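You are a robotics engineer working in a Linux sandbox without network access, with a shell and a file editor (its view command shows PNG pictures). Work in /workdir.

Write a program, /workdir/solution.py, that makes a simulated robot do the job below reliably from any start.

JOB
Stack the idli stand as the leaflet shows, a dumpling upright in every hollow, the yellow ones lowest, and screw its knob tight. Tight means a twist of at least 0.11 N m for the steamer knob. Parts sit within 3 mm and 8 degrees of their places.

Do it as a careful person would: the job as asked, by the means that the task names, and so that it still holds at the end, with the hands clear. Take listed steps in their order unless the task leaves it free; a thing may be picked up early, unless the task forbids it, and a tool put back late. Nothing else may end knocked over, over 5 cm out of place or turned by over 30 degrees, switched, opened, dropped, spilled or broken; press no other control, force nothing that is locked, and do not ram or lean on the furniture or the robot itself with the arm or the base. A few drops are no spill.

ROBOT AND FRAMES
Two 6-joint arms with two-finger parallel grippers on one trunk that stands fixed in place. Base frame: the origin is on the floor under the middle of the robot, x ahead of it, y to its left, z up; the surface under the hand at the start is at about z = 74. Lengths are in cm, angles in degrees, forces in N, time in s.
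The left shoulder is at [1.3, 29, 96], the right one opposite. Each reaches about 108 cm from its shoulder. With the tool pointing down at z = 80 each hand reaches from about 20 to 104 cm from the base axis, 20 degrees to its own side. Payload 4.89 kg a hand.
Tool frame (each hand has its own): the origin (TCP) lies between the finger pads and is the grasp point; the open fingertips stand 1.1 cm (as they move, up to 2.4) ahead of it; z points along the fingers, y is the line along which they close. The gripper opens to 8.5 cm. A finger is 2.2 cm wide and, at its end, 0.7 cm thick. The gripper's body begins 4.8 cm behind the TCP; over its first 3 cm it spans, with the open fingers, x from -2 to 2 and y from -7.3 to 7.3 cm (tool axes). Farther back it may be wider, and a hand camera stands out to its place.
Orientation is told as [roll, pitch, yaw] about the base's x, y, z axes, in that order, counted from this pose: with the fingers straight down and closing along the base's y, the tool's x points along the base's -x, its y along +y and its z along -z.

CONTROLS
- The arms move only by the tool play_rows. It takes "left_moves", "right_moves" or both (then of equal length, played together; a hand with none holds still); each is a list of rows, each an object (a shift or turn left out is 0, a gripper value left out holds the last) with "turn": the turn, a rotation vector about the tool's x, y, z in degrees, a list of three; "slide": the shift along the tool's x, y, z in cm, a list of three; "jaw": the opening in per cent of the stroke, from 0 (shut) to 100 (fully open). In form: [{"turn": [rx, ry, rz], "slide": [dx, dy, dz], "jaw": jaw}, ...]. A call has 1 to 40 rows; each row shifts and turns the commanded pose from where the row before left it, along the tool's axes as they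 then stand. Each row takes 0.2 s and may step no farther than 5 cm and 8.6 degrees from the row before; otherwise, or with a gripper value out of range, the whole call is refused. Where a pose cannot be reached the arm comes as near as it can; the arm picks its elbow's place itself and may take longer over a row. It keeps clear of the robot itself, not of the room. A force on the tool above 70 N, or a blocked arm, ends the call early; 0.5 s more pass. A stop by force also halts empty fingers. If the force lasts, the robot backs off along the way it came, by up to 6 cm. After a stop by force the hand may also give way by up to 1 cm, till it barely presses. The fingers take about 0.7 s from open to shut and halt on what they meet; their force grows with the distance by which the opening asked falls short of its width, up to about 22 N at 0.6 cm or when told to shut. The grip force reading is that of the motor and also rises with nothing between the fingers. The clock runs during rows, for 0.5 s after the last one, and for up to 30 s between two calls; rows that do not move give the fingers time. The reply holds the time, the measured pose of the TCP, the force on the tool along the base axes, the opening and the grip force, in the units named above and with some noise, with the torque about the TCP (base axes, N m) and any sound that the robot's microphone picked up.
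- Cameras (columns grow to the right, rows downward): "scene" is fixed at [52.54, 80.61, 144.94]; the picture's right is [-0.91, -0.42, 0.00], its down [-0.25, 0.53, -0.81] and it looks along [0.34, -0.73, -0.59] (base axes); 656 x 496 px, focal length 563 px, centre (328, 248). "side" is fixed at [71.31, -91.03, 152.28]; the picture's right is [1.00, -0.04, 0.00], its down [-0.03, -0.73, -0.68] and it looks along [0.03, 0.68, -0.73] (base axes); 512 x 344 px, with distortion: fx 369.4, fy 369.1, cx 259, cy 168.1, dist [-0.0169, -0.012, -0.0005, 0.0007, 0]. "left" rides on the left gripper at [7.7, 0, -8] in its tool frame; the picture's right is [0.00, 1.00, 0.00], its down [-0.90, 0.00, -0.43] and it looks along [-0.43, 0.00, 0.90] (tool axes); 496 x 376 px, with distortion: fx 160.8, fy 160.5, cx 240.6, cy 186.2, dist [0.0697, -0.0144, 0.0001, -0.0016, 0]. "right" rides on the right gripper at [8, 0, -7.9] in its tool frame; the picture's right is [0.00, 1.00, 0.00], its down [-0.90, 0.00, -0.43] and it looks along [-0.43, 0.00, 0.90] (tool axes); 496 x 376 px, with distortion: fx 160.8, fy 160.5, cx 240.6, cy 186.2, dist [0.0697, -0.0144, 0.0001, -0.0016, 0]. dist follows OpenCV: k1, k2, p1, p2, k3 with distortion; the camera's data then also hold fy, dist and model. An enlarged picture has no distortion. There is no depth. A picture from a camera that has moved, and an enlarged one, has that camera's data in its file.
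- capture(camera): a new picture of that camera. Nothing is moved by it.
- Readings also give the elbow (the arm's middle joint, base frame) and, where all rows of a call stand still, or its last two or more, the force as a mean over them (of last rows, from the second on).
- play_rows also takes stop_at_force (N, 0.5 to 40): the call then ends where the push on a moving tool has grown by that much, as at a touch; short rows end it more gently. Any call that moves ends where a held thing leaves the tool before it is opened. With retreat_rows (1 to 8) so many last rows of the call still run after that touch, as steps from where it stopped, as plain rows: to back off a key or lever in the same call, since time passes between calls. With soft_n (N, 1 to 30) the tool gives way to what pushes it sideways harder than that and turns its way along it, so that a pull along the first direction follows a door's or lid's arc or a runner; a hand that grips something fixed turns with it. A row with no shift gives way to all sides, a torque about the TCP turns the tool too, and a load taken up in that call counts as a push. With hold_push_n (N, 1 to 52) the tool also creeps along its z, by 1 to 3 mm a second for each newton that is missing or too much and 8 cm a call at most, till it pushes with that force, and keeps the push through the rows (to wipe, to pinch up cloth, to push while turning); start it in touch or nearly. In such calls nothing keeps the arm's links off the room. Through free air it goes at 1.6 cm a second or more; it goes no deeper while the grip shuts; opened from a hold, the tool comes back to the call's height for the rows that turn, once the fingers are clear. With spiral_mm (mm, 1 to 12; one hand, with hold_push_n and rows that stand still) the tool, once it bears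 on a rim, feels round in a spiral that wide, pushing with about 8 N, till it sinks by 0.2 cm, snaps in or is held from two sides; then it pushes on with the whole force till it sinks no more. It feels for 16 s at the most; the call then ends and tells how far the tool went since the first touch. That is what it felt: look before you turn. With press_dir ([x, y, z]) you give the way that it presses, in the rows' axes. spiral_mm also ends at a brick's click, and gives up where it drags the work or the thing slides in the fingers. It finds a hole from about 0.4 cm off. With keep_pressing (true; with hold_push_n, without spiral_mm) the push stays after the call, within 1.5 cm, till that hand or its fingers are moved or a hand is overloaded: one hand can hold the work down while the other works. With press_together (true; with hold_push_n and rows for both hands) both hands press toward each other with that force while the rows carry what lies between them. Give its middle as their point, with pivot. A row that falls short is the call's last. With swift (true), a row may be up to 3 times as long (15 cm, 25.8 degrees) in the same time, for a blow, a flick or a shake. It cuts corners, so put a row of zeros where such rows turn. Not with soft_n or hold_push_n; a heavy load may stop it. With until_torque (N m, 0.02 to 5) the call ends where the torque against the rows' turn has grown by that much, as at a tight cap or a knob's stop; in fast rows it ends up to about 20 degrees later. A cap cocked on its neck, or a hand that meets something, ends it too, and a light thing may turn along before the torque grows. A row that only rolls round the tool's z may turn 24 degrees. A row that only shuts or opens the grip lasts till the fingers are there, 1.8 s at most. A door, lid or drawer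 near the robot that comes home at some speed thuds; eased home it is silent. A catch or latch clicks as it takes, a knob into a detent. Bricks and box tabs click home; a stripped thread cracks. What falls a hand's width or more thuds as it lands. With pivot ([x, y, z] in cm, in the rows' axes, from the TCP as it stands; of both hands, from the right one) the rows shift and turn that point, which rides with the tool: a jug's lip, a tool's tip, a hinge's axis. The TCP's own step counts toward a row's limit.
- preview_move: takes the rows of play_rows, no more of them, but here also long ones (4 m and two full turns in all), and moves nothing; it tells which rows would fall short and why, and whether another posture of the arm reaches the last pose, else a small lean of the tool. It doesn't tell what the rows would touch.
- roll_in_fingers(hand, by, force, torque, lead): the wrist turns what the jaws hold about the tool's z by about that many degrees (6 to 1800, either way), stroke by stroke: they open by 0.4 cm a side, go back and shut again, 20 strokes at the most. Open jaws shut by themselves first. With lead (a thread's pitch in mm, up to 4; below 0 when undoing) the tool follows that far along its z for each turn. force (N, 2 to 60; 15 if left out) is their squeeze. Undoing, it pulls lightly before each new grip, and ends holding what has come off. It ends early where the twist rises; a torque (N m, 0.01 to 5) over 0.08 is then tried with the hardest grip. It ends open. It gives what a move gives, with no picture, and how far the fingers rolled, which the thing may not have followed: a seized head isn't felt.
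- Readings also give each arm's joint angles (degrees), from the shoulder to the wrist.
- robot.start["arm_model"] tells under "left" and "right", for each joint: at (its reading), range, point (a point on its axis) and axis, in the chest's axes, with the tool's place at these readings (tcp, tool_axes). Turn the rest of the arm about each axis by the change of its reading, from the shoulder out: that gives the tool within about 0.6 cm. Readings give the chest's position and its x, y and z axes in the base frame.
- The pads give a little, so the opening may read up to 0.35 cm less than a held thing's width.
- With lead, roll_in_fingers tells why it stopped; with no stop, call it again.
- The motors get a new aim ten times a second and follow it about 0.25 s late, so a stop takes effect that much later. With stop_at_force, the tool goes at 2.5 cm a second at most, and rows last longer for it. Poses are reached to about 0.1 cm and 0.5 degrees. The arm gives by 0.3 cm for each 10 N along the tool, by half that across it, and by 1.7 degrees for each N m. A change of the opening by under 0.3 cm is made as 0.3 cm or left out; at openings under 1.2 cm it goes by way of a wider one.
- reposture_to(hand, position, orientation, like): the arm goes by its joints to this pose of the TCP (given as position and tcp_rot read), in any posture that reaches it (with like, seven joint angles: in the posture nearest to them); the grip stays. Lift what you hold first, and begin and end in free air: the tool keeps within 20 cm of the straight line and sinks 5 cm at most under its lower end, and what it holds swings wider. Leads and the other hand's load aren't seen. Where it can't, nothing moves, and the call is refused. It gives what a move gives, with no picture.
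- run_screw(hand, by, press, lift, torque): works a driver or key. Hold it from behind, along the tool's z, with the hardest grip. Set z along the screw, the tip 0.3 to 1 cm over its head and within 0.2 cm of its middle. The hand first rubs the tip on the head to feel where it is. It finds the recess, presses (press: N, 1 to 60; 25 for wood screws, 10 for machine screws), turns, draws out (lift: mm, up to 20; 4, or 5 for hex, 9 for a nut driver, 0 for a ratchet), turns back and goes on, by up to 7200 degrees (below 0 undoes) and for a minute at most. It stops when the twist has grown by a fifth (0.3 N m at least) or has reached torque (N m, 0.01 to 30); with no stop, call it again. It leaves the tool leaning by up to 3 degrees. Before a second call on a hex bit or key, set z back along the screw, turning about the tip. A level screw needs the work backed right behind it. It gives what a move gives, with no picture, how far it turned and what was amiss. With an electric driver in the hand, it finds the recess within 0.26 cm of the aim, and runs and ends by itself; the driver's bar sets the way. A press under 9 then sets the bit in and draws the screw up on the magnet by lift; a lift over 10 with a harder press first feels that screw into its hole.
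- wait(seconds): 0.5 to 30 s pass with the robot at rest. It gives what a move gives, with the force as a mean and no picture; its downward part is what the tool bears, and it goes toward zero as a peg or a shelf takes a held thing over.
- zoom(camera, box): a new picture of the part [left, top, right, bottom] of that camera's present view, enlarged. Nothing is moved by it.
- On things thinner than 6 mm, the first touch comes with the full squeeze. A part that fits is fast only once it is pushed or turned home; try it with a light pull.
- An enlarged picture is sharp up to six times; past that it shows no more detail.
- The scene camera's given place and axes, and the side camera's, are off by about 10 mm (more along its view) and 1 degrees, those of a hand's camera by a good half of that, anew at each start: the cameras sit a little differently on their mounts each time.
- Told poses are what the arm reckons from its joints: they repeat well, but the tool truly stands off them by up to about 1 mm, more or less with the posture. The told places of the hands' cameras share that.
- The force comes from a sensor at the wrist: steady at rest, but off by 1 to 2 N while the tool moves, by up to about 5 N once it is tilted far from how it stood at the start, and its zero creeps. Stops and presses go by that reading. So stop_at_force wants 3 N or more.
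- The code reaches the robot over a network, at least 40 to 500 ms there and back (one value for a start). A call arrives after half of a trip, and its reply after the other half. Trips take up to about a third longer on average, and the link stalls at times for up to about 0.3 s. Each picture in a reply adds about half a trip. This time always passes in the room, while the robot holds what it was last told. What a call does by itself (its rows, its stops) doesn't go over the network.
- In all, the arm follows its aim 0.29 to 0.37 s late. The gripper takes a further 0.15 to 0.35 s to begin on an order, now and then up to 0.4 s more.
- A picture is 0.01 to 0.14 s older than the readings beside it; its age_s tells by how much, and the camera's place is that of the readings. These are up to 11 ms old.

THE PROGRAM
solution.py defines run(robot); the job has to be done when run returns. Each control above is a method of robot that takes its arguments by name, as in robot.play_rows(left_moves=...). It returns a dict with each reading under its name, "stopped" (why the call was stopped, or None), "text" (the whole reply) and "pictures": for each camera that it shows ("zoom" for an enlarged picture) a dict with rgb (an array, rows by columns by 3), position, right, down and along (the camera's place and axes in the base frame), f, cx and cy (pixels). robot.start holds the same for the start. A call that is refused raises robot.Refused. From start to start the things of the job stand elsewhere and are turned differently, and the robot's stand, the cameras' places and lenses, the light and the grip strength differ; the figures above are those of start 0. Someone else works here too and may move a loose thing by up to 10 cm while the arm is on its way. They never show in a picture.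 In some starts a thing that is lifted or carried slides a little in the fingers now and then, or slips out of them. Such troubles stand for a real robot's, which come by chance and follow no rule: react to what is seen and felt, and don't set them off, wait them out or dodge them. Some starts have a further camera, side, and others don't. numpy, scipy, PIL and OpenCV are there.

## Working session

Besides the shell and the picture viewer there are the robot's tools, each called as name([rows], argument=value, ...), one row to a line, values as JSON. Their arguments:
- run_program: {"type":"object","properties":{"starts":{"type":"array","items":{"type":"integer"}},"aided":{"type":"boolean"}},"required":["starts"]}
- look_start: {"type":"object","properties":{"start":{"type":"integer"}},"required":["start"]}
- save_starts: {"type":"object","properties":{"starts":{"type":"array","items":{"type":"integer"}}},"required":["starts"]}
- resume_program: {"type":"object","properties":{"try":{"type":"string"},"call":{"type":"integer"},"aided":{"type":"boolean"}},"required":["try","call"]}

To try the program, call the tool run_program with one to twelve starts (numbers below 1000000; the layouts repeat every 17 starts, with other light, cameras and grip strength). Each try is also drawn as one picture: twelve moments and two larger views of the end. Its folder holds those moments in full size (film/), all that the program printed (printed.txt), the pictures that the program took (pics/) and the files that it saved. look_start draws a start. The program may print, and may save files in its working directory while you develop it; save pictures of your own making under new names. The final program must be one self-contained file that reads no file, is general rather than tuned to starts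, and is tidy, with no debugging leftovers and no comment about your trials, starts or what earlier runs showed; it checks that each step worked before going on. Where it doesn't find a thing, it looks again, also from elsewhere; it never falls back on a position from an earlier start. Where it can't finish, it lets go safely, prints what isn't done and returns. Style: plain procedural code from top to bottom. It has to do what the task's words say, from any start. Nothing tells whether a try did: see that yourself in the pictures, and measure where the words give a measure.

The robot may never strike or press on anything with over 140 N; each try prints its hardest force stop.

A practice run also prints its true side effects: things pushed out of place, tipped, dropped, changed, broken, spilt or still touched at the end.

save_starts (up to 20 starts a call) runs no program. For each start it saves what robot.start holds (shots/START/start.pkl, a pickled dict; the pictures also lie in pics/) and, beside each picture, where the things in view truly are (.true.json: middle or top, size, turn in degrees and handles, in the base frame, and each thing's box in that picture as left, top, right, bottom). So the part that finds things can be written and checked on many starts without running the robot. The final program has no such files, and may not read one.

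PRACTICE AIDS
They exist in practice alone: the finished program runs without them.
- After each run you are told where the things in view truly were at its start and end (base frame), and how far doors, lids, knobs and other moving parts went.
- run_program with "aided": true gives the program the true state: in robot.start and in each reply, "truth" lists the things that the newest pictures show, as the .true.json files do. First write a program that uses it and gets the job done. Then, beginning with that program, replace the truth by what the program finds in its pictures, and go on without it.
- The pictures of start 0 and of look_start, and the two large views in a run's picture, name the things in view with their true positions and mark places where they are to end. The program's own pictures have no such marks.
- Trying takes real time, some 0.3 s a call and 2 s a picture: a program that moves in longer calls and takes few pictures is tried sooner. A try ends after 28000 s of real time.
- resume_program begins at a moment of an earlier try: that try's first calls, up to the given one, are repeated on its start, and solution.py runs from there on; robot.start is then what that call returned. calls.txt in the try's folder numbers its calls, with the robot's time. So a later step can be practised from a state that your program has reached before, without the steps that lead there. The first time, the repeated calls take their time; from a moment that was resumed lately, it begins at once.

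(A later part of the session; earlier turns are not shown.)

```bash
cd /workdir; cat src/60_shapes.py src/75_stand.py src/95_main.py
```

```text
# ---------------------------------------------------------------- measuring the small things

def facing(view, point):
    """A pose at a point whose x-y plane faces the camera."""
    along = unit(point - view["camera"][:3, 3])
    right = unit(np.cross(view["camera"][:3, 1], along))
    pose = frame(point)
    pose[:3, :3] = np.column_stack([right, np.cross(along, right), along])
    return pose


def spokes(view, pose, length):
    """Points on spokes round a pose's middle, their pixels, and how sharply the colour changes along them."""
    points = apply(pose, np.array([heading(a) for a in range(0, 360, 5)])[:, None] * np.arange(0, length, 0.01)[:, None])
    pixels = project(view, points)
    colour = ndimage.gaussian_filter1d(sample(view["rgb"], pixels), 3.0, axis=1)
    return points, pixels, np.gradient(colour, axis=1) / np.sqrt(colour + 10)


def outline(view, point, kind):
    """Lines of sight that graze a dumpling or the knob near a point."""
    pose, hue = facing(view, point), hues(view["rgb"])
    own, other = (hue["yellow"], hue["grey"]) if kind == "round" else (hue["grey"], hue["yellow"])
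    own = filled(own, 400).astype(np.float32)
    for _ in range(2):
        points, pixels, change = spokes(view, pose, 3.4)
        inside, valid = sample(own, pixels) > 0.5, usable(view, pixels)
        clear = valid & ~inside & (sample(other.astype(np.float32), pixels) < 0.5)
        sharp = np.linalg.norm(change - 0.75 * change.mean(-1, keepdims=True), axis=-1)
        edges = [points[i, end - 18 + sharp[i, end - 18:end + 8].argmax()] for i, end in enumerate(inside.argmin(1))
                 if 25 < end < 310 and clear[i, end + 10:end + 30].all() and valid[i, end - 25:end].all()]
        if len(edges) < 12:
            return np.zeros((0, 3))
        if len(edges) > 45:
            pose[:3, 3] = np.mean(edges, axis=0)
    return unit(np.array(edges) - view["camera"][:3, 3])


def depth_in(kind, across, up):
    """How far points lie outside a turned shape; they are given by their distance from its axis and their height."""
    nearest = np.inf
    for profile in PROFILES[kind]:
        corners = np.array(profile)
        normals = unit(np.diff(corners, axis=0)[:, ::-1] * [1, -1])
        beyond = across[..., None] * normals[:, 0] + up[..., None] * normals[:, 1] - (corners[1:] * normals).sum(1)
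        nearest = np.minimum(nearest, beyond.max(-1))
    return nearest


def grazing(kind, middle, axis, eyes, ways):
    """By how much lines of sight miss grazing a shape."""
    closest = eyes - middle - ((eyes - middle) * ways).sum(1, keepdims=True) * ways
    points = closest[:, None] + np.linspace(-1.9, 1.9, 20)[:, None] * ways[:, None]
    up = points @ axis
    return depth_in(kind, np.sqrt(np.maximum((points ** 2).sum(-1) - up ** 2, 0)), up + WAIST[kind]).min(1)


def meeting(eyes, ways):
    """The point nearest to some lines."""
    across = np.eye(3) - ways[:, :, None] * ways[:, None]
    return np.linalg.lstsq(across.sum(0), np.einsum("nij,nj->i", across, eyes), rcond=None)[0]


def tilted_axes(step):
    """Ways that an axis may point, so many degrees apart, but for those near the vertical."""
    return [frame(turn=tilt * heading(way))[:3, 2] for tilt in range(16, 168, step)
            for way in np.arange(0, 360, step / np.sin(np.radians(tilt)))]


def fit_shape(kind, views, guess, tries):
    """Fits a shape to its outlines, from upright and from so many likely axes: misfit, axis, its middle in each view."""
    ways = [outline(view, guess, kind) for view in views]
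    if min(len(way) for way in ways) < 20:
        return []
    owner = np.concatenate([np.full(len(way), i) for i, way in enumerate(ways)])
    eyes, ways = np.array([view["camera"][:3, 3] for view in views])[owner], np.vstack(ways)
    planes = np.array([facing(view, guess) for view in views])
    outward = unit(np.einsum("nij,ni->nj", planes[owner, :3, :2], ways))
    slopes = (np.eye(len(views))[owner, :, None] * outward[:, None]).reshape(len(ways), -1)

    def middles(q):
        return planes[:, :3, 3] + np.einsum("nij,nj->ni", planes[:, :3, :2], q[3:].reshape(-1, 2))

    def errors(q):
        return np.append(grazing(kind, middles(q)[owner], unit(q[:3]), eyes, ways), np.linalg.norm(q[:3]) - 1)

    def rough_fit(axis):
        missed, weights = errors(np.append(axis, np.zeros(2 * len(views))))[:-1], np.ones(len(ways))
        for _ in range(4):
            shifts = np.linalg.lstsq(slopes * weights[:, None], missed * weights, rcond=None)[0]
            weights = 1 / np.hypot(1, (missed - slopes @ shifts) / 0.04)
        return -np.log(weights).sum(), np.append(axis, shifts)

    starts = [rough_fit(UP)[1]]
    for _, q in sorted(map(rough_fit, tilted_axes(10) if tries else []), key=lambda pair: pair[0]):
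        if len(starts) <= tries and all(q[:3] @ other[:3] < 0.95 for other in starts):
            starts.append(q)
    fits = []
    for q in starts:
        fit = least_squares(errors, q, loss="cauchy", f_scale=0.03, max_nfev=15, xtol=1e-4)
        fits.append((np.sqrt(2 * fit.cost / len(ways)), unit(fit.x[:3]), middles(fit.x)))
    return fits


def edge_field(view, pose, radius, cell):
    """The edges on a pose's x-y plane, and the cells' places. An edge is a complex number with twice its direction."""
    rgb, valid, grid = flatten(view, pose, radius, cell)
    light = cv2.GaussianBlur(np.sqrt(rgb + 5), (0, 0), 1.2)
    slope = (cv2.Sobel(light, cv2.CV_32F, 1, 0) + 1j * cv2.Sobel(light, cv2.CV_32F, 0, 1)) / 8
    return (slope ** 2).mean(-1) / ((np.abs(slope) ** 2).mean(-1) + 0.05 ** 2) * cv2.erode(valid.astype(np.uint8), disc(2)), grid


def match_edges(view, pose, pattern, reach, cell):
    """Finds a square pattern of edges on a pose's x-y plane within reach of its middle: its place, and a score up to 1."""
    edges, grid = edge_field(view, pose, (len(pattern) // 2 + 1 + np.ceil(reach / cell)) * cell, cell)
    score = sum(cv2.filter2D(part(edges).astype(np.float32), -1, part(pattern / np.abs(pattern).sum()).astype(np.float32))
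                for part in (np.real, np.imag))
    score[np.linalg.norm(grid, axis=-1) > reach] = -1
    top = np.maximum(score - score.max() + 0.07 * abs(score.max()) + 1e-6, 0)
    top *= np.linalg.norm(grid - grid.reshape(-1, 3)[score.argmax()], axis=-1) < 4 * cell
    return apply(pose, (grid * top[..., None]).sum((0, 1)) / top.sum()), float(score.max())


def pleats(view, middle, reach):
    """Finds a pointed dumpling from above by its corners, within reach of a guess: its middle, and how well its folds fit."""
    ticks = np.arange(-60, 61) * 0.03
    places, step, fits = ticks + 1j * ticks[:, None], 2 * np.pi / PLEATS, []
    out, way = np.abs(places), np.angle(places)
    for turn in np.arange(0, step, step / 16):
        off = wrap(way - turn + step / 2, step)
        sides = np.exp(2j * (way - off) - ((out * np.cos(off) - PLEAT_RADIUS) / 0.04) ** 2 / 2)
        fits.append((*match_edges(view, facing(view, middle), sides, reach, 0.03), turn))
    seen, _, turn = max(fits, key=lambda fit: fit[1])
    seen, off = onto_plane(view, project(view, seen), middle), wrap(way - turn, step)
    folds = -np.exp(2j * (way - off) - (out * np.sin(off) / 0.04) ** 2 / 2) * (out > 0.35) * (out < 1.4)
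    return seen, match_edges(view, facing(view, seen + FOLDS_OVER_WAIST * UP), folds, 0.2, 0.03)[1]


def rings(view, pose, radii, reach, cell):
    """Finds concentric circles on a pose's x-y plane within reach of its middle: their middle, and a score."""
    ticks = np.arange(-int(max(radii) / cell + 3), int(max(radii) / cell + 3) + 1)
    places = ticks + 1j * ticks[:, None]
    band = sum(np.exp(-(np.abs(places) - radius / cell) ** 2 / 2) / radius for radius in radii)
    return match_edges(view, pose, band * np.exp(2j * np.angle(places)), reach, cell)


def silhouette(view, shape, middle, axis, reach, cell=0.04):
    """Finds the outline of a thing whose axis is known, within reach of a guess: its middle, and a score."""
    plane, half = facing(view, middle), int(3.8 / cell)
    first = unit(np.cross(axis, [0.3, 0.9, 0.1]))
    around = np.array([heading(a)[:2] for a in range(0, 360, 10)]) @ [first, np.cross(axis, first)]
    shade = np.zeros((2 * half + 1,) * 2, np.uint8)
    for profile in PROFILES[shape]:
        points = middle + np.vstack([radius * around + (up - WAIST[shape]) * axis for radius, up in profile])
        flat = apply(np.linalg.inv(plane), onto_plane(view, project(view, points), middle, plane[:3, 2]))[:, :2]
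        cv2.fillConvexPoly(shade, cv2.convexHull((16 * (flat / cell + half)).astype(np.int32)), 255, cv2.LINE_AA, 4)
    trimmed = sum(cv2.erode(shade, np.ones((2, 2)), anchor=anchor) / 2 for anchor in ((0, 0), (1, 1)))
    down, right = np.gradient(cv2.GaussianBlur(trimmed, (0, 0), 1.0))
    slope = right + 1j * down
    return match_edges(view, plane, np.abs(slope) * np.exp(2j * np.angle(slope)), reach, cell)


# ---------------------------------------------------------------- the stand

def see_stand(hand):
    """Whether a hand's camera sees the stand where it was known to be. Notes where it is."""
    radius, height = (PLATE_RADIUS, S["tiers"][-1]["deck"] + RIM_HEIGHT) if S["tiers"] else (FOOT_RADIUS, 0.2)
    rim = at_height(S["foot"]["at"], height)
    for reach, cell in ((1.5, 0.06), (12.0, 0.1)):
        view = look(hand, rim, radius + reach)
        place, score = rings(view, frame(rim), [radius], reach, cell)
        trace(view, "stand", place - rim, score)
        if score > 0.4:
            S["foot"]["at"] = place
            return span(place, rim) < 1.5
    return False


def see_tip(hand):
    """The rod's tip as a hand's camera sees it from where it is."""
    tip = at_height(S["foot"]["at"], ROD_HEIGHT)
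    view = look(hand, tip, 1.0)
    place, score = rings(view, frame(tip), [TIP_RADIUS, ROD_RADIUS], 0.3, 0.0125)
    trace(view, "tip", place - tip, score)
    return place if score > 0.3 else tip


def over_stand(hand, height=ROD_HEIGHT + 22, other_poses=()):
    """Takes a hand's camera over the rod, clear of the other arm at some poses, and notes where the stand is."""
    for _ in range(3):
        foot = S["foot"]["at"]
        away = heading(bearing(foot - other_poses[0][:3, 3])) if other_poses else np.zeros(3)
        for off in (3, 5, 7, 9, 12):
            eye = at_height(foot + off * away, height)
            pose = viewpoint(hand, at_height(foot, ROD_HEIGHT - 4), eye, 6, other_poses=other_poses)
            if pose is not None:
                break
        else:
            raise Failed("the %s hand cannot look down on the stand" % hand)
        trace(None, "over", off)
        travel(hand, pose, opening=STROKE, beside=bool(other_poses))
        if see_stand(hand):
            return
    raise Failed("the stand was not found")


def knob_stretch(hand, place):
    """How far an arm has to stretch to hold the knob over a stand at a place."""
    return posture(hand, tool_pose(at_height(place, ROD_HEIGHT + 5), 0, 0, 0))[0]


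def handy(place, margin=0.8):
    """Whether one hand reaches the knob, and both reach the plates, on a stand at a place."""
    rims = [knob_stretch(hand, place + PLATE_RADIUS * heading(bearing(S["shoulder"][hand] - place))) + 1 for hand in HANDS]
    return max(min(knob_stretch(hand, place) for hand in HANDS), *rims) < FULL_REACH - margin


def crowding(place):
    """The loose things that would be in the way of a stand at a place."""
    reach = {"plate": 2 * PLATE_RADIUS + 0.3, "spacer": PLATE_RADIUS + 1.3}
    return [thing for thing in S["things"]
            if thing is not S["foot"] and span(thing["at"], place) < reach.get(thing["kind"], PLATE_RADIUS + 1.8)]


def hemmed_in(thing, place):
    """Whether a full stand at a place would leave no room to grip a small thing."""
    shape, now = thing["kind"] if thing["kind"] in WIDTH else "short", dict(S)
    probe, foot = {"shape": shape, "at": at_height(thing["at"], WAIST[shape])}, {"kind": "foot", "at": place}
    S.pop("board", None)
    S.update(foot=foot, things=[foot], tiers=[{"deck": TOP_DECK, "yaw": 0.0, "filled": [0, 1, 2, 3]}])
    free = any(room_for(hand, pose, WIDTH[shape] + 1.7, probe) > 0.7 for pitch in (LEAN, 50, 20, 0)
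               for hand in hands_for(probe["at"]) for pose in all_round(probe["at"], pitch, GRIP_POINT[shape]))
    S.update(now)
    return not free


def in_the_way(place):
    """The small things that have to be moved before plates are stacked at a place."""
    close = crowding(place)
    return [thing for thing in S["things"] if thing["kind"] not in ("foot", "plate") and (
        any(thing is other for other in close) or (span(thing["at"], place) < 24 and hemmed_in(thing, place)))]


def stuck_at(place):
    """The things that could not be gripped and lie close to a stand at a place."""
    return [thing for thing in S["things"] if thing.get("stuck") and (
        span(thing["at"], place) < PLATE_RADIUS + 7 or (span(thing["at"], place) < 24 and hemmed_in(thing, place)))]


def home_for_stand():
    """The place nearest to the stand where it is in reach and has room."""
    foot, choices = S["foot"]["at"], []
    for shift in itertools.product(np.arange(-20.0, 8), np.arange(-16.0, 17), [0.0]):
        place = at_height(foot + shift, 0.2)
        rim = place + (FOOT_RADIUS + 0.5) * np.array([heading(a) for a in range(0, 360, 15)])
        if handy(place, 1.6) and board_gap(rim).min() > -0.5 and charted(S["top"], rim).all() and leaflet_gap(rim).min() > 3:
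            near = {id(thing): thing["kind"] for a in (0, 90, 180, 270) for thing in crowding(place + 0.7 * heading(a))}
            choices.append((span(place, foot) + sum(60 if kind == "plate" else 6 for kind in near.values()), place))
    for _, place in sorted(choices, key=lambda choice: choice[0]):
        if not stuck_at(place) and all((place - foot)[:2] @ (thing["at"] - foot)[:2] <= 0 for thing in stuck_at(foot)):
            return place
    raise Failed("there is no place in reach for the stand")


def move_stand(place):
    """Takes the stand by its rod and carries it low over the table to a place."""
    hand, point, height = hands_for(S["foot"]["at"])[0], (0, 0, 1.5), max(10, S["stack"] + 2.45)
    if height > ROD_HEIGHT:
        raise Failed("too little of the rod is left to move the stand by")
    over_stand(hand)
    grip = at_height(see_tip(hand), height)
    shift = at_height(place, height) - grip
    poses = [pose for pose in all_round(grip, LEAN, point) if reachable(hand, shifted(pose, shift))]
    pose = best_pose(hand, poses, 3.0, "rod", least=0.1)
    if pose is None:
        raise Failed("there is no room to grip the rod")
    travel(hand, raised(pose), opening=3.0)
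    if not see_stand(hand) or span(S["foot"]["at"], grip) > 0.6:
        raise Failed("the stand has moved")
    touch_free(hand, pose)
    set_jaw(hand, 0.0)
    try:
        move(hand, [shifted(pose, 0.5 * UP), shifted(pose, shift + 0.5 * UP)], 0.6)
        follow(hand, [shifted(pose, shift)], 0.25, stop_at_force=5.0)
    finally:
        S["foot"]["at"] = apply(pose_of(hand), point)
        let_go(hand, 3.0, 8 * UP)


def settle_stand():
    """Sees to it that the stand is in reach of both hands and that it and the loose things leave each other room."""
    for _ in range(14):
        over_stand(hands_for(S["foot"]["at"])[0])
        stays = handy(S["foot"]["at"]) and not stuck_at(S["foot"]["at"])
        S["home"] = S["foot"]["at"] if stays else home_for_stand()
        near = in_the_way(S["home"])
        trace(None, "settle", S["foot"]["at"], S["home"], [(t["kind"], t["at"]) for t in near])
        if near:
            hand = hands_for(near[0]["at"])[0]
            scan(hand, near[0]["at"])
            if any(near[0] is thing for thing in in_the_way(S["home"])):
                examine(hand, near[0])
                rehouse(near[0])
        elif stays:
            return
        else:
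            move_stand(S["home"])
    raise Failed("no room could be made for the stand")


# ---------------------------------------------------------------- spacers

def thread_spacer(shape):
    """Threads a spacer on the rod and lets it down on the stack."""
    height, above = SPACER_HEIGHT[shape], SPACER_HEIGHT[shape] - WAIST[shape]
    low = max(S["stack"] + WAIST[shape] + 0.3, ROD_HEIGHT - 9.3)
    hand = fetch(shape, (LEAN, 50), at_height(S["foot"]["at"], low - WAIST[shape]), "rod")
    held = S["held"][hand]
    for _ in range(3):
        end = best_pose(hand, all_round(at_height(S["foot"]["at"], low), held["pitch"], held["point"]), 3.0, "rod", least=-0.5)
        if end is None:
            raise Failed("there is no room to put the spacer on the rod")
        hover = shifted(end, (ROD_HEIGHT + WAIST[shape] + 1.5 - low) * UP)
        carry(hand, shifted(hover, 2.6 * heading(bearing(-hover[:3, 2]))))
        check_grip(hand)
        if see_stand(hand):
            break
    else:
        raise Failed("the stand was not found")
    tip, top = see_tip(hand), apply(pose_of(hand), held["point"]) + above * UP
    view = look(hand, top, 1.6)
    found = [spacer_top(view, onto_plane(view, project(view, top), top - sunk * UP), 0.5) for sunk in np.arange(0, 1.3, 0.3)]
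    trace(view, "spacer held", np.array([f[1] for f in found]), found[0][0] - top)
    top, score = max(found, key=lambda pair: pair[1])
    check_grip(hand)
    if score < 0.3:
        raise Failed("the spacer is not seen in the hand")
    hover = shifted(S["aim"][hand], tip - top + (height + 0.5) * UP)
    move(hand, [shifted(hover, 0.7 * UP), hover], 1.5)
    save_quiet(look(hand, tip, 1.5), "hover")
    if follow(hand, [shifted(hover, -1.7 * UP)], 0.3, stop_at_force=4.0):
        note(hand, S["robot"].play_rows(**{hand + "_moves": [{}, {}]}, hold_push_n=6, spiral_mm=4,
                                        press_dir=(-S["aim"][hand][2, :3]).tolist()))
        trace(None, "spiral", S["reply"]["text"][:300])
        if pose_of(hand)[2, 3] > hover[2, 3] - 1.0:
            raise Failed("the spacer did not go on the rod")
    follow(hand, [shifted(S["aim"][hand], (end[2, 3] - S["aim"][hand][2, 3]) * UP)], 1.0, stop_at_force=6.0)
    let_go(hand, 3.0, -3.5 * S["aim"][hand][:3, 2])


def spacer_is_on(shape):
    """Whether a spacer lies on the stack, seen at a slant. Notes the stack's new height."""
    hand = hands_for(S["foot"]["at"])[0]
    over_stand(hand)
    top, middle = (at_height(S["foot"]["at"], S["stack"] + height) for height in (SPACER_HEIGHT[shape], WAIST[shape]))
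    eye = at_height(top + 16 * heading(bearing(S["shoulder"][hand] - top)), ROD_HEIGHT + 20)
    view = go_and_see(hand, top, eye, 3.5, pitches=(0, 20, -15))
    if view is None:
        raise Failed("the stand cannot be seen from the side")
    scores = rings(view, frame(top), [SPACER_RADIUS - 0.02], 0.3, 0.02)[1], silhouette(view, shape, middle, UP, 0.3)[1]
    trace(view, "spacer on", scores)
    if np.mean(scores) < 0.25:
        return False
    S["stack"] += SPACER_HEIGHT[shape]
    return True


# ---------------------------------------------------------------- the job

def empty_hands():
    """Puts down on the table what the hands hold."""
    for hand in HANDS:
        note(hand, S["robot"].wait(seconds=0.5))
    for hand, held in list(S["held"].items()):
        if held["shape"] not in DUMPLINGS and not holds(hand):
            trace(look(hand, pose_of(hand)[:3, 3], 30), "lost")
            let_go(hand, opening_of(hand) + 1.0, 3 * UP)
            continue
        park(other_hand(hand))
        if held["shape"] == "plate":
            put_plate_back(hand)
        else:
            put_down(hand, free_spots(hand, 5.0) or free_spots(hand, 3.0))


def see_to(name, step, check, *arguments):
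    """Does a step and checks it. If it did not work, looks the table over and goes at it again. True once it is done."""
    S["slid"] = 0
    for S["attempt"] in range(12):
        try:
            if S["attempt"]:
                empty_hands()
                if "foot" in S:
                    take_stock(survey_views())
                    trace(None, "stock", [(t["kind"][:2], t["at"][:2].round().astype(int).tolist()) for t in S["things"]])
                if step is thread_plate:
                    level_plates()
                if check is not None and check(*arguments):
                    return True
                if "foot" in S and stuck_at(S["foot"]["at"]):
                    settle_stand()
                if S["tiers"] and step is not fill_plate:
                    mend_plate()
            step(*arguments)
            if check is None or check(*arguments):
                return True
            raise Failed("it is not as it should be")
        except (S["robot"].Refused, *TROUBLES) as trouble:
            print("%s: %s" % (name, trouble))
            trace(None, "FAILED", name, trouble, "" if isinstance(trouble, Failed) else "EXC " + __import__("traceback").format_exc()[-900:])
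    return False


def leaflet_steps():
    """The steps of the job in their order, each with its name, its check and what both are told."""
    steps = [("finding the parts", get_bearings, None), ("room for the stand", settle_stand, None),
             ("spacer 1", thread_spacer, spacer_is_on, "short"), ("room for the plates", settle_stand, None)]
    for tier, kind in enumerate(LAYERS, 1):
        steps += [("plate %d" % tier, thread_plate, plate_is_on),
                  ("dumplings of plate %d" % tier, fill_plate, plate_is_full, kind),
                  ("spacer %d" % (tier + 1), thread_spacer, spacer_is_on, "long" if tier < len(LAYERS) else "short")]
    return steps + [("knob", start_knob, knob_is_on), ("tightening", tighten_knob, knob_is_tight)]


def run(robot):
    set_up(robot)
    steps = leaflet_steps()
    while steps and see_to(*steps[0]):
        steps.pop(0)
    try:
        empty_hands()
        for hand in HANDS:
            park(hand)
    except (robot.Refused, *TROUBLES) as trouble:
        print("clearing the hands: %s" % trouble)
    if steps:
        print("Not done: " + ", ".join(step[0] for step in steps))
```

```bash
cd /workdir; cat src/70_handling.py
```

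```text
# ---------------------------------------------------------------- picking up and putting down

def hands_for(place):
    return sorted(HANDS, key=lambda hand: span(S["shoulder"][hand], place) + (8 if hand == "left" else 0))


def room_for(hand, pose, opening, skip):
    """The clearance at a pose and on the way down to it; below zero if it is out of reach or the stand hides the thing."""
    if not (reachable(hand, pose) and reachable(hand, shifted(pose, 6 * UP))):
        return -9.0
    if isinstance(skip, dict) and "shape" in skip and behind_stand((pose @ mount_of(hand))[:3, 3] + 3.5 * UP, skip["at"], 0.8):
        return -9.0
    room = clearance(hand, pose, opening, skip)
    if room > 0:
        way = glide(hand, drawn_in(hand, raised(pose)), shifted(pose, 6 * UP)) + [shifted(pose, 3 * UP)]
        room = min([room] + [clearance(hand, step, opening, skip) for step in way])
    return room


def best_pose(hand, poses, opening, skip, enough=1.0, least=0.25):
    """Of some poses, one with room round it that stretches the arm and turns the wrist little. Or None."""
    def effort(pose):
        stretch, twist, _, _ = posture(hand, pose)
        return abs(twist - posture(hand, S["aim"][hand])[1]) + 12 * max(0, stretch - 74) + 2 * max(0, abs(twist) - 145)

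    best, most = None, least
    for pose in sorted((pose for pose in poses if reachable(hand, pose)), key=effort):
        room = room_for(hand, pose, opening, skip)
        if room >= enough:
            return pose
        if room > most + 0.1 * (best is not None):
            best, most = pose, room
    return best


def all_round(place, pitch, point, first=0.0):
    return [tool_pose(place, 0, pitch, first + turn, point) for turn in range(0, 360, 10)]


def drop_from_list(thing):
    S["things"] = [other for other in S["things"] if other is not thing]


def listed(*kinds):
    return [thing for thing in S["things"] if thing["kind"] in kinds]


def kind_of(shape):
    return "spacer" if shape in SPACER_HEIGHT else shape


def find(shape):
    """A loose thing that may have a shape, just seen from above, and the hand that saw it.

    Those nearest the stand come first. Spacers and the knob are easily taken for each other when they lie on their sides.
    """
    kinds = ("spacer", "knob", "stray") if shape in RESTING else (shape,)
    for shift in ((0, 0), (-6, 9), (5, -9), None):
        for _ in range(6):
            things = [thing for thing in listed(*kinds) if thing.get("shape", shape) == shape]
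            if not things:
                break
            thing = min(things, key=lambda thing: span(thing["at"], S["foot"]["at"]) + 200 * thing.get("misses", 0)
                        + 300 * (thing["kind"] != kind_of(shape)))
            hand = hands_for(thing["at"])[0]
            scan(hand, thing["at"], 22 if shape == "plate" else 16)
            if any(thing is other for other in S["things"]):
                thing["misses"] = thing.get("misses", 0) + 1
                return thing, hand
        if shift is not None:
            take_stock(survey_views(shift))
            for way in range(0, 360, 45) if S["tiers"] and shape != "plate" and not listed(*kinds) else ():
                place = S["foot"]["at"] + (PLATE_RADIUS + 2) * heading(way)
                scan(hands_for(place)[0], place, 12)
    raise Failed("no %s was found" % NAMES[shape])


def free_spots(hand, margin):
    """Bare places on the table, those first that are near a hand and handy for both."""
    spots = np.array([at_height((x, y), 0.5) for x in range(50, 110, 2) for y in range(-70, 60, 2)])
    inner = np.all([charted(S["top"], spots + (margin + 2) * heading(a)) for a in range(0, 360, 45)], axis=0)
    room = np.minimum(gaps(spots), board_gap(spots) + 1.0)
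    stand, own, other, way = (np.linalg.norm((spots - place)[:, :2], axis=1) for place in (
        S.get("home", S["foot"]["at"]), S["shoulder"][hand], S["shoulder"][other_hand(hand)], S["aim"][hand][:3, 3]))
    room = np.minimum(room, stand - PLATE_RADIUS - 1)
    cost = np.abs(own - 70) + 2 * np.maximum(other - 77, 0) + 0.3 * way - 3 * np.minimum(room, margin + 4)
    cost += 2 * np.maximum(24 - stand, 0) * bool(S["tiers"])
    return [at_height(spots[i], 0) for i in np.argsort(cost) if inner[i] and room[i] > margin]


def lift(hand, height, step=2.5):
    move(hand, [shifted(S["aim"][hand], height * UP)], step)


def touch_free(hand, pose, force=6.0):
    """A short, slow move on which nothing should be touched."""
    if follow(hand, [pose], 1.0, stop_at_force=force):
        raise Failed("the %s hand met something: %s" % (hand, S["reply"]["stopped"]))
    follow(hand, [pose])
    if np.linalg.norm(pose_of(hand)[:3, 3] - pose[:3, 3]) > 0.6:
        raise Failed("the %s hand does not get to its place" % hand)


def tilt_of(axis):
    return np.degrees(np.arccos(np.clip(axis[2], -1, 1)))


def depth_below(shape, axis):
    """How far a thing's lowest point lies below its middle."""
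    across, up = np.vstack(PROFILES[shape]).T
    return (across * np.hypot(axis[0], axis[1]) - (up - WAIST[shape]) * axis[2]).max()


def side_views(hand, thing, count, rise):
    """Pictures of a thing from different sides, where little else is in the way or behind it."""
    middle, home = thing["at"], bearing(S["shoulder"][hand] - thing["at"])

    def murk(choice):
        steeper, way = choice
        line = middle + np.linspace(-7, 25, 33)[:, None] * (heading(way) + (rise + steeper) * UP)
        line[:, 2] = np.maximum(line[:, 2], S["table"] + 0.5)
        near = np.maximum(2.5 - gaps(line, thing), 0)
        floor_behind = not charted(S["top"], line[:1])[0]
        return near[:7].max() + 2 * near[7:].max() + 2 * floor_behind + abs(wrap(way - home)) / 300 + 6 * steeper

    views, taken, spoilt = [], [], []
    for steeper, way in sorted(itertools.product((0, 0.3, 0.7), range(0, 360, 15)), key=murk):
        new = all(50 < abs(wrap(way - other)) < 140 for other in taken) and all(abs(wrap(way - other)) > 20 for other in spoilt)
        if len(views) < count and len(spoilt) < 4 and new:
            eye = middle + 29 * unit(heading(way) + (rise + steeper) * UP)
            pose = viewpoint(hand, middle, eye, 3, pitches=(-40, -30, -15, 0, 15), yaws=way + np.arange(160, 201, 20))
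            if pose is not None and span((pose @ mount_of(hand))[:3, 3], eye) < 4:
                travel(hand, pose, opening=STROKE)
                view = look(hand, middle, 3.4)
                if thing["kind"] in DUMPLINGS and len(outline(view, middle, thing["kind"])) < 30:
                    trace(view, "spoilt", way, steeper)
                    spoilt.append(way)
                else:
                    views.append(view)
                    taken.append(way)
    if not views:
        raise Failed("a thing cannot be seen from the side")
    return views


def top_view(hand, thing):
    out = heading(bearing(thing["at"] - S["foot"]["at"])) * (6 if span(thing["at"], S["foot"]["at"]) < 15 else 0)
    view = go_and_see(hand, thing["at"], at_height(thing["at"] + out, 26), 3.4)
    if view is None:
        raise Failed("a thing cannot be seen from above")
    return view


def spacer_top(view, top, reach):
    """The middle of a standing spacer's top near a guess, and a score up to 1."""
    return rings(view, frame(top), [BORE_RADIUS, SPACER_RADIUS - 0.02], reach, 0.02)


def resting_poses():
    """The shapes of the spacers and the knob, each with the ways its axis may point as it rests on a level surface."""
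    return [(shape, np.cos(np.radians(tilt)) * UP + np.sin(np.radians(tilt)) * heading(way))
            for shape in RESTING for tilt in RESTING[shape]
            for way in (range(0, 360 if shape == "knob" else 180, 10) if tilt % 180 else [0])]


def best_rest(views, guess):
    """Which resting pose, on the table or the board, fits a view from above and others best: score, shape, axis, middle."""
    above, bases, choices = views[0], S["table"] + np.array([0, BOARD_HEIGHT]), []
    for shape, axis in resting_poses():
        centre = guess + (WAIST[shape] - np.vstack(PROFILES[shape])[:, 1].max() / 2) * axis * [1, 1, 0]
        start = onto_plane(above, project(above, centre), (bases[0] + depth_below(shape, axis)) * UP)
        choices.append((*silhouette(above, shape, start, axis, 1.7, 0.06)[::-1], shape, axis))
    choices.sort(key=lambda choice: -choice[0] - 0.3 * (abs(choice[3][2]) > 0.99))
    fits = []
    for (_, middle, shape, axis), base in itertools.product(choices[:8], bases):
        height = (base + depth_below(shape, axis)) * UP
        middle, score = silhouette(above, shape, onto_plane(above, project(above, middle), height), axis, 0.3)
        middle = onto_plane(above, project(above, middle), height)
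        scores = [score] + [silhouette(view, shape, middle, axis, 0.3)[1] for view in views[1:]]
        fits.append((np.mean(scores), shape, axis, middle))
    trace(above, "rests", guess, sorted([(round(float(f[0]), 2), f[1], round(tilt_of(f[2])), round(f[3][2] - 74, 1)) for f in fits])[::-1][:3])
    for view in views[1:]: save_quiet(view, "rests", guess)
    return max(fits, key=lambda fit: fit[0])


def dumpling_pose(views, kind, guess):
    """The axis and the middle of a dumpling, from its outlines in a view from above and others."""
    eyes = np.array([view["camera"][:3, 3] for view in views])
    for view in views: save_quiet(view, "exam " + kind, guess)
    middle = guess
    for tries in (0, 0, 5):
        fits = [fit for fit in fit_shape(kind, views, middle, tries) if tilt_of(fit[1]) < 168]
        if not fits:
            raise Failed("a dumpling is not where it was seen")
        misfit, axis, middles = min(fits, key=lambda fit: fit[0] - 0.002 * (tilt_of(fit[1]) < UPRIGHT))
        middle = meeting(eyes, unit(middles - eyes))
    trace(None, "fit", kind, "%.3f" % misfit, tilt_of(axis), middle, middle[2] - S["table"] - depth_below(kind, axis), sorted({(round(f[0], 3), round(tilt_of(f[1]))) for f in fits if f[1] @ axis < 0.9})[:1])
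    if misfit > 0.06:
        raise Failed("a dumpling is not where it was seen")
    axis = UP if tilt_of(axis) < UPRIGHT else axis
    base = BOARD_HEIGHT if middle[2] - S["table"] - depth_below(kind, axis) > BOARD_HEIGHT / 2 else 0.0
    height = max(base + depth_below(kind, axis), 0.0 if axis is UP else middle[2] - S["table"])
    return axis, onto_plane(views[0], project(views[0], middles[0]), at_height(middle, height))


def examine(hand, thing):
    """Notes a small thing's shape, its middle and the way its axis points."""
    kind, views = thing["kind"], [top_view(hand, thing)]
    if kind in DUMPLINGS:
        views += side_views(hand, thing, 2, 0.38 if kind == "round" else 0.6)
        axis, middle = dumpling_pose(views, kind, thing["at"])
        thing.update(shape=kind, axis=axis, at=middle)
        return
    views += side_views(hand, thing, 1, 0.8)
    score, shape, axis, middle = best_rest(views, thing["at"])
    if score < 0.45:
        raise Failed("a part is not where it was seen")
    thing.update(kind=kind_of(shape), shape=shape, axis=axis, at=middle)


def sight(hand, shape, middle, axis):
    """The middle of a thing that the hand is about to grip, as its camera sees it from there."""
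    view = look(hand, middle, 3.4)
    seen, score = silhouette(view, shape, middle, axis, 0.9)
    if abs(unit(seen - view["camera"][:3, 3])[2]) > 0.7:
        seen = onto_plane(view, project(view, seen), middle)
    trace(view, "sight", shape, seen - middle, score)
    if score < 0.35:
        raise Failed("a thing is no longer where it was seen")
    return seen


def squeeze(hand, shape, narrowest):
    """Shuts the fingers on a thing. A dumpling is only just held, a trifle more firmly each time that it has slid out."""
    if shape in DUMPLINGS:
        opening = SOFT_GRIP - np.interp(S["slid"], (0, 2, 4, 5, 8), (0.0, 0.03, 0.03, 0.1, 0.16))
        set_jaw(hand, opening + 0.33)
        set_jaw(hand, opening)
        note(hand, S["robot"].wait(seconds=0.5))
    else:
        set_jaw(hand, narrowest)
    trace(None, "squeeze", S["slid"], opening_of(hand), reading(hand, "grasp_force"))


def fullness(view, shape, middle):
    """How much of a circle that fits into a dumpling has the dough's colour, where that is most near a place."""
    rgb, valid, grid = flatten(view, facing(view, middle), 2.6, 0.05)
    ticks = np.arange(-1.5, 1.51, 0.05)
    circle = (np.abs(np.hypot(ticks, ticks[:, None]) - 1.42) < 0.05).astype(np.float32)
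    dough, seen = (cv2.filter2D(mask.astype(np.float32), -1, circle / circle.sum())
                   for mask in (valid & hues(rgb)["yellow" if shape == "round" else "grey"], valid))
    return (dough / np.maximum(seen, 0.5))[np.linalg.norm(grid, axis=-1) < 0.9].max()


def dumpling_in_hand(hand):
    """Whether the camera shows a dumpling between the fingers. Notes where it lies there, and how it looks."""
    held, tool = S["held"][hand], pose_of(hand)
    middle, axis = apply(tool, held["point"]), tool[:3, :3] @ held["axis"]
    view = look(hand, middle, 3.4)
    there = fullness(view, held["shape"], middle) > (0.95 if held["shape"] == "round" else 0.83)
    if "edges" in held and held["shape"] == "pointed":
        seen, score = match_edges(view, facing(view, middle), held["edges"], 0.9, 0.04)
        there = there and score > 0.17 + 0.15 * np.linalg.norm(seen - middle)
    else:
        seen, score = silhouette(view, held["shape"], middle, axis, 0.9)
    trace(view, "held dumpling", middle, (seen - middle) @ tool[:3, :3], score, fullness(view, held["shape"], middle), there, opening_of(hand))
    if not there:
        S["slid"] += 1
        return False
    edges, grid = edge_field(view, facing(view, seen), 2.0, 0.04)
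    held.update(point=apply(np.linalg.inv(tool), seen), edges=edges * (np.linalg.norm(grid, axis=-1) < 1.95))
    return True


def holds(hand):
    """Whether a hand still has what it took."""
    shape = S["held"][hand]["shape"]
    if shape in DUMPLINGS:
        return dumpling_in_hand(hand)
    least, most = (0.15, 1.0) if shape == "plate" else np.add(S["held"][hand]["width"], (-0.5, 0.4))
    return least < opening_of(hand) < most and reading(hand, "grasp_force") > 1.0


def check_grip(hand):
    if not holds(hand):
        raise Failed("the %s hand does not hold its part" % hand)


def grasp(hand, thing, narrowest=0.0):
    """Shuts the fingers, which stand round a small thing, and notes how they hold it."""
    shape, tool = thing["shape"], pose_of(hand)
    _, pitch, yaw = angles_of(hand, tool)
    point, axis = apply(np.linalg.inv(tool), thing["at"]) * [1, 0, 1], tool[:3, :3].T @ thing["axis"]
    S["held"][hand] = {"shape": shape, "kind": thing["kind"], "point": point, "axis": axis, "width": WIDTH[shape],
                       "pitch": pitch - np.degrees(np.arctan2(thing["axis"] @ heading(yaw), thing["axis"][2]))}
    sideways = unit(np.cross(axis, (0, 1, 0)))
    S["load"][hand] = point + np.array([radius * np.array(way) + (up - WAIST[shape]) * axis
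                                        for radius, up in np.vstack(PROFILES[shape])
                                        for way in ((0, 1, 0), (0, -1, 0), sideways, -sideways)])
    drop_from_list(thing)
    squeeze(hand, shape, narrowest)


def take(hand, thing, pose):
    """Picks up an examined thing at a pose of the tool."""
    travel(hand, shifted(pose, 3.5 * UP), opening=WIDTH[thing["shape"]] + 1.7)
    seen = sight(hand, thing["shape"], thing["at"], thing["axis"])
    pose, thing["at"] = shifted(pose, seen - thing["at"]), seen
    move(hand, [shifted(pose, 2.5 * UP)])
    touch_free(hand, pose)
    grasp(hand, thing)
    out = heading(bearing(seen - S["foot"]["at"])) * np.clip(12.5 - span(seen, S["foot"]["at"]), 0, 1.5) * bool(S["tiers"])
    move(hand, [shifted(pose, out + 0.7 * UP), shifted(pose, out + 5.0 * UP)], 1.2)
    check_grip(hand)


def carry(hand, goal, step=2.0):
    """Brings a held thing to a pose, no higher over the things on the way than it has to go."""
    def clear(pose):
        load = apply(pose, S["load"][hand])
        below = min(gaps(load).min(), board_gap(load).min(), load[:, 2].min() - S["table"] - 1.0)
        return min(below, clearance(hand, pose, opening_of(hand))) > 1.0

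    start, needs = S["aim"][hand], []
    poses = [start] + glide(hand, start, goal, 2.0)
    for pose in poses:
        heights = np.arange(min(start[2, 3], goal[2, 3]), S["table"] + TRAVEL_HEIGHT + 1)
        needs.append(next((z for z in heights if clear(drawn_in(hand, shifted(pose, (z - pose[2, 3]) * UP)))), heights[-1]))
    needs[0], needs[-1] = start[2, 3], min(needs[-1], goal[2, 3])
    way = [drawn_in(hand, shifted(pose, (z - pose[2, 3]) * UP)) for pose, z in zip(poses, ndimage.maximum_filter1d(needs, 3))]
    trace(None, "carry", (np.array(needs) - S["table"]).round().astype(int))
    move(hand, way + [goal], step + 0.3)


def let_go(hand, opening, back):
    """Opens the fingers and draws them back by a shift."""
    set_jaw(hand, opening)
    S["held"].pop(hand, None)
    S["load"][hand] = np.zeros((0, 3))
    move(hand, [shifted(S["aim"][hand], back)], 1.5)


def put_down(hand, spots):
    """Sets a held small thing down on one of some bare places, as upright as the wrist allows.

    If it has to tip over, it does so away from the stand, where there is room for the next grip.
    """
    held = S["held"][hand]
    shape, opening = held["shape"], held["width"] + 1.2
    pitches = np.append(PITCHES, np.clip(held["pitch"], PITCHES[0], PITCHES[-1]))
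    for pitch in sorted(pitches, key=lambda pitch: abs(pitch - held["pitch"])):
        axis = tool_pose((0, 0, 0), 0, pitch, 0)[:3, :3] @ held["axis"]
        for spot in spots[:12:3] + spots[12::max(1, len(spots) // 8)]:
            middle = spot + (depth_below(shape, axis) + 0.15) * UP
            away = heading(bearing(spot - S["foot"]["at"]))
            poses = [pose for pose in all_round(middle, pitch, held["point"]) if away @ pose[:3, :3] @ held["axis"] > -0.3]
            pose = best_pose(hand, poses, opening, None, enough=0.5)
            if pose is not None:
                carry(hand, shifted(pose, 2 * UP))
                follow(hand, [pose], 0.5, stop_at_force=3.5)
                let_go(hand, opening, 5 * UP)
                S["things"].append({"kind": held["kind"], "at": at_height(spot, 1.7)})
                trace(look(hand, middle, 4), "put down", pitch, tilt_of(axis), spot)
                return S["things"][-1]
    raise Failed("there is no room to put a thing down")


def any_grip(thing):
    """A hand and a pose to take a thing, from which the wrist can turn it as nearly upright as may be."""
    shape, axis, choices = thing["shape"], thing["axis"], []
    point, ground = np.array(GRIP_POINT[shape]) * [0, 0, 1], thing["at"][2] - depth_below(shape, axis)
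    for yaw, pitch in itertools.product(bearing(axis) + np.arange(0, 360, 10), PITCHES):
        side = abs(axis @ heading(yaw + 90))
        last = pitch - np.degrees(np.arctan2(axis @ heading(yaw), axis[2]))
        if side < 0.45:
            beyond = max(0, last - PITCHES[-1], PITCHES[0] - last)
            pose = tool_pose(thing["at"], 0, pitch, yaw, point)
            pose = shifted(pose, max(0.0, ground + 0.1 - apply(pose, hand_points(WIDTH[shape]))[:, 2].min()) * UP)
            choices.append((beyond + 150 * side + (abs(pitch - 25) + abs(last - 25)) / 20, pose))
    for _, pose in sorted(choices, key=lambda choice: choice[0]):
        for hand in hands_for(thing["at"]):
            if room_for(hand, pose, WIDTH[shape] + 1.7, thing) > 0.4:
                return hand, pose
    thing["stuck"] = True
    raise Failed("there is no room to grip a %s" % NAMES[shape])


def rehouse(thing):
    """Moves an examined thing to a bare and handy place, and stands it up as far as one turn of the wrist goes."""
    hand, pose = any_grip(thing)
    take(hand, thing, pose)
    return put_down(hand, free_spots(hand, 5.0) or free_spots(hand, 3.0))


def fetch(shape, pitches, goal, skip):
    """Picks up a thing standing upright, with a hand that can bring it to a goal. Returns that hand."""
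    for _ in range(10):
        thing, hand = find(shape)
        examine(hand, thing)
        upright = tilt_of(thing["axis"]) < UPRIGHT
        if upright and thing["shape"] != shape:
            thing["misses"] = 0
            continue
        for hand, pitch in itertools.product(hands_for(thing["at"]), pitches) if upright else ():
            pose = best_pose(hand, all_round(thing["at"], pitch, GRIP_POINT[shape]), WIDTH[shape] + 1.7, thing)
            ends = all_round(goal + WAIST[shape] * UP, pitch, GRIP_POINT[shape])
            least = -0.5 if skip == "rod" else 0.05
            if pose is not None and best_pose(hand, ends, WIDTH[shape] + 0.4, skip, least=least) is not None:
                take(hand, thing, pose)
                return hand
        rehouse(thing)["misses"] = -1
    raise Failed("no %s could be picked up" % NAMES[shape])
```

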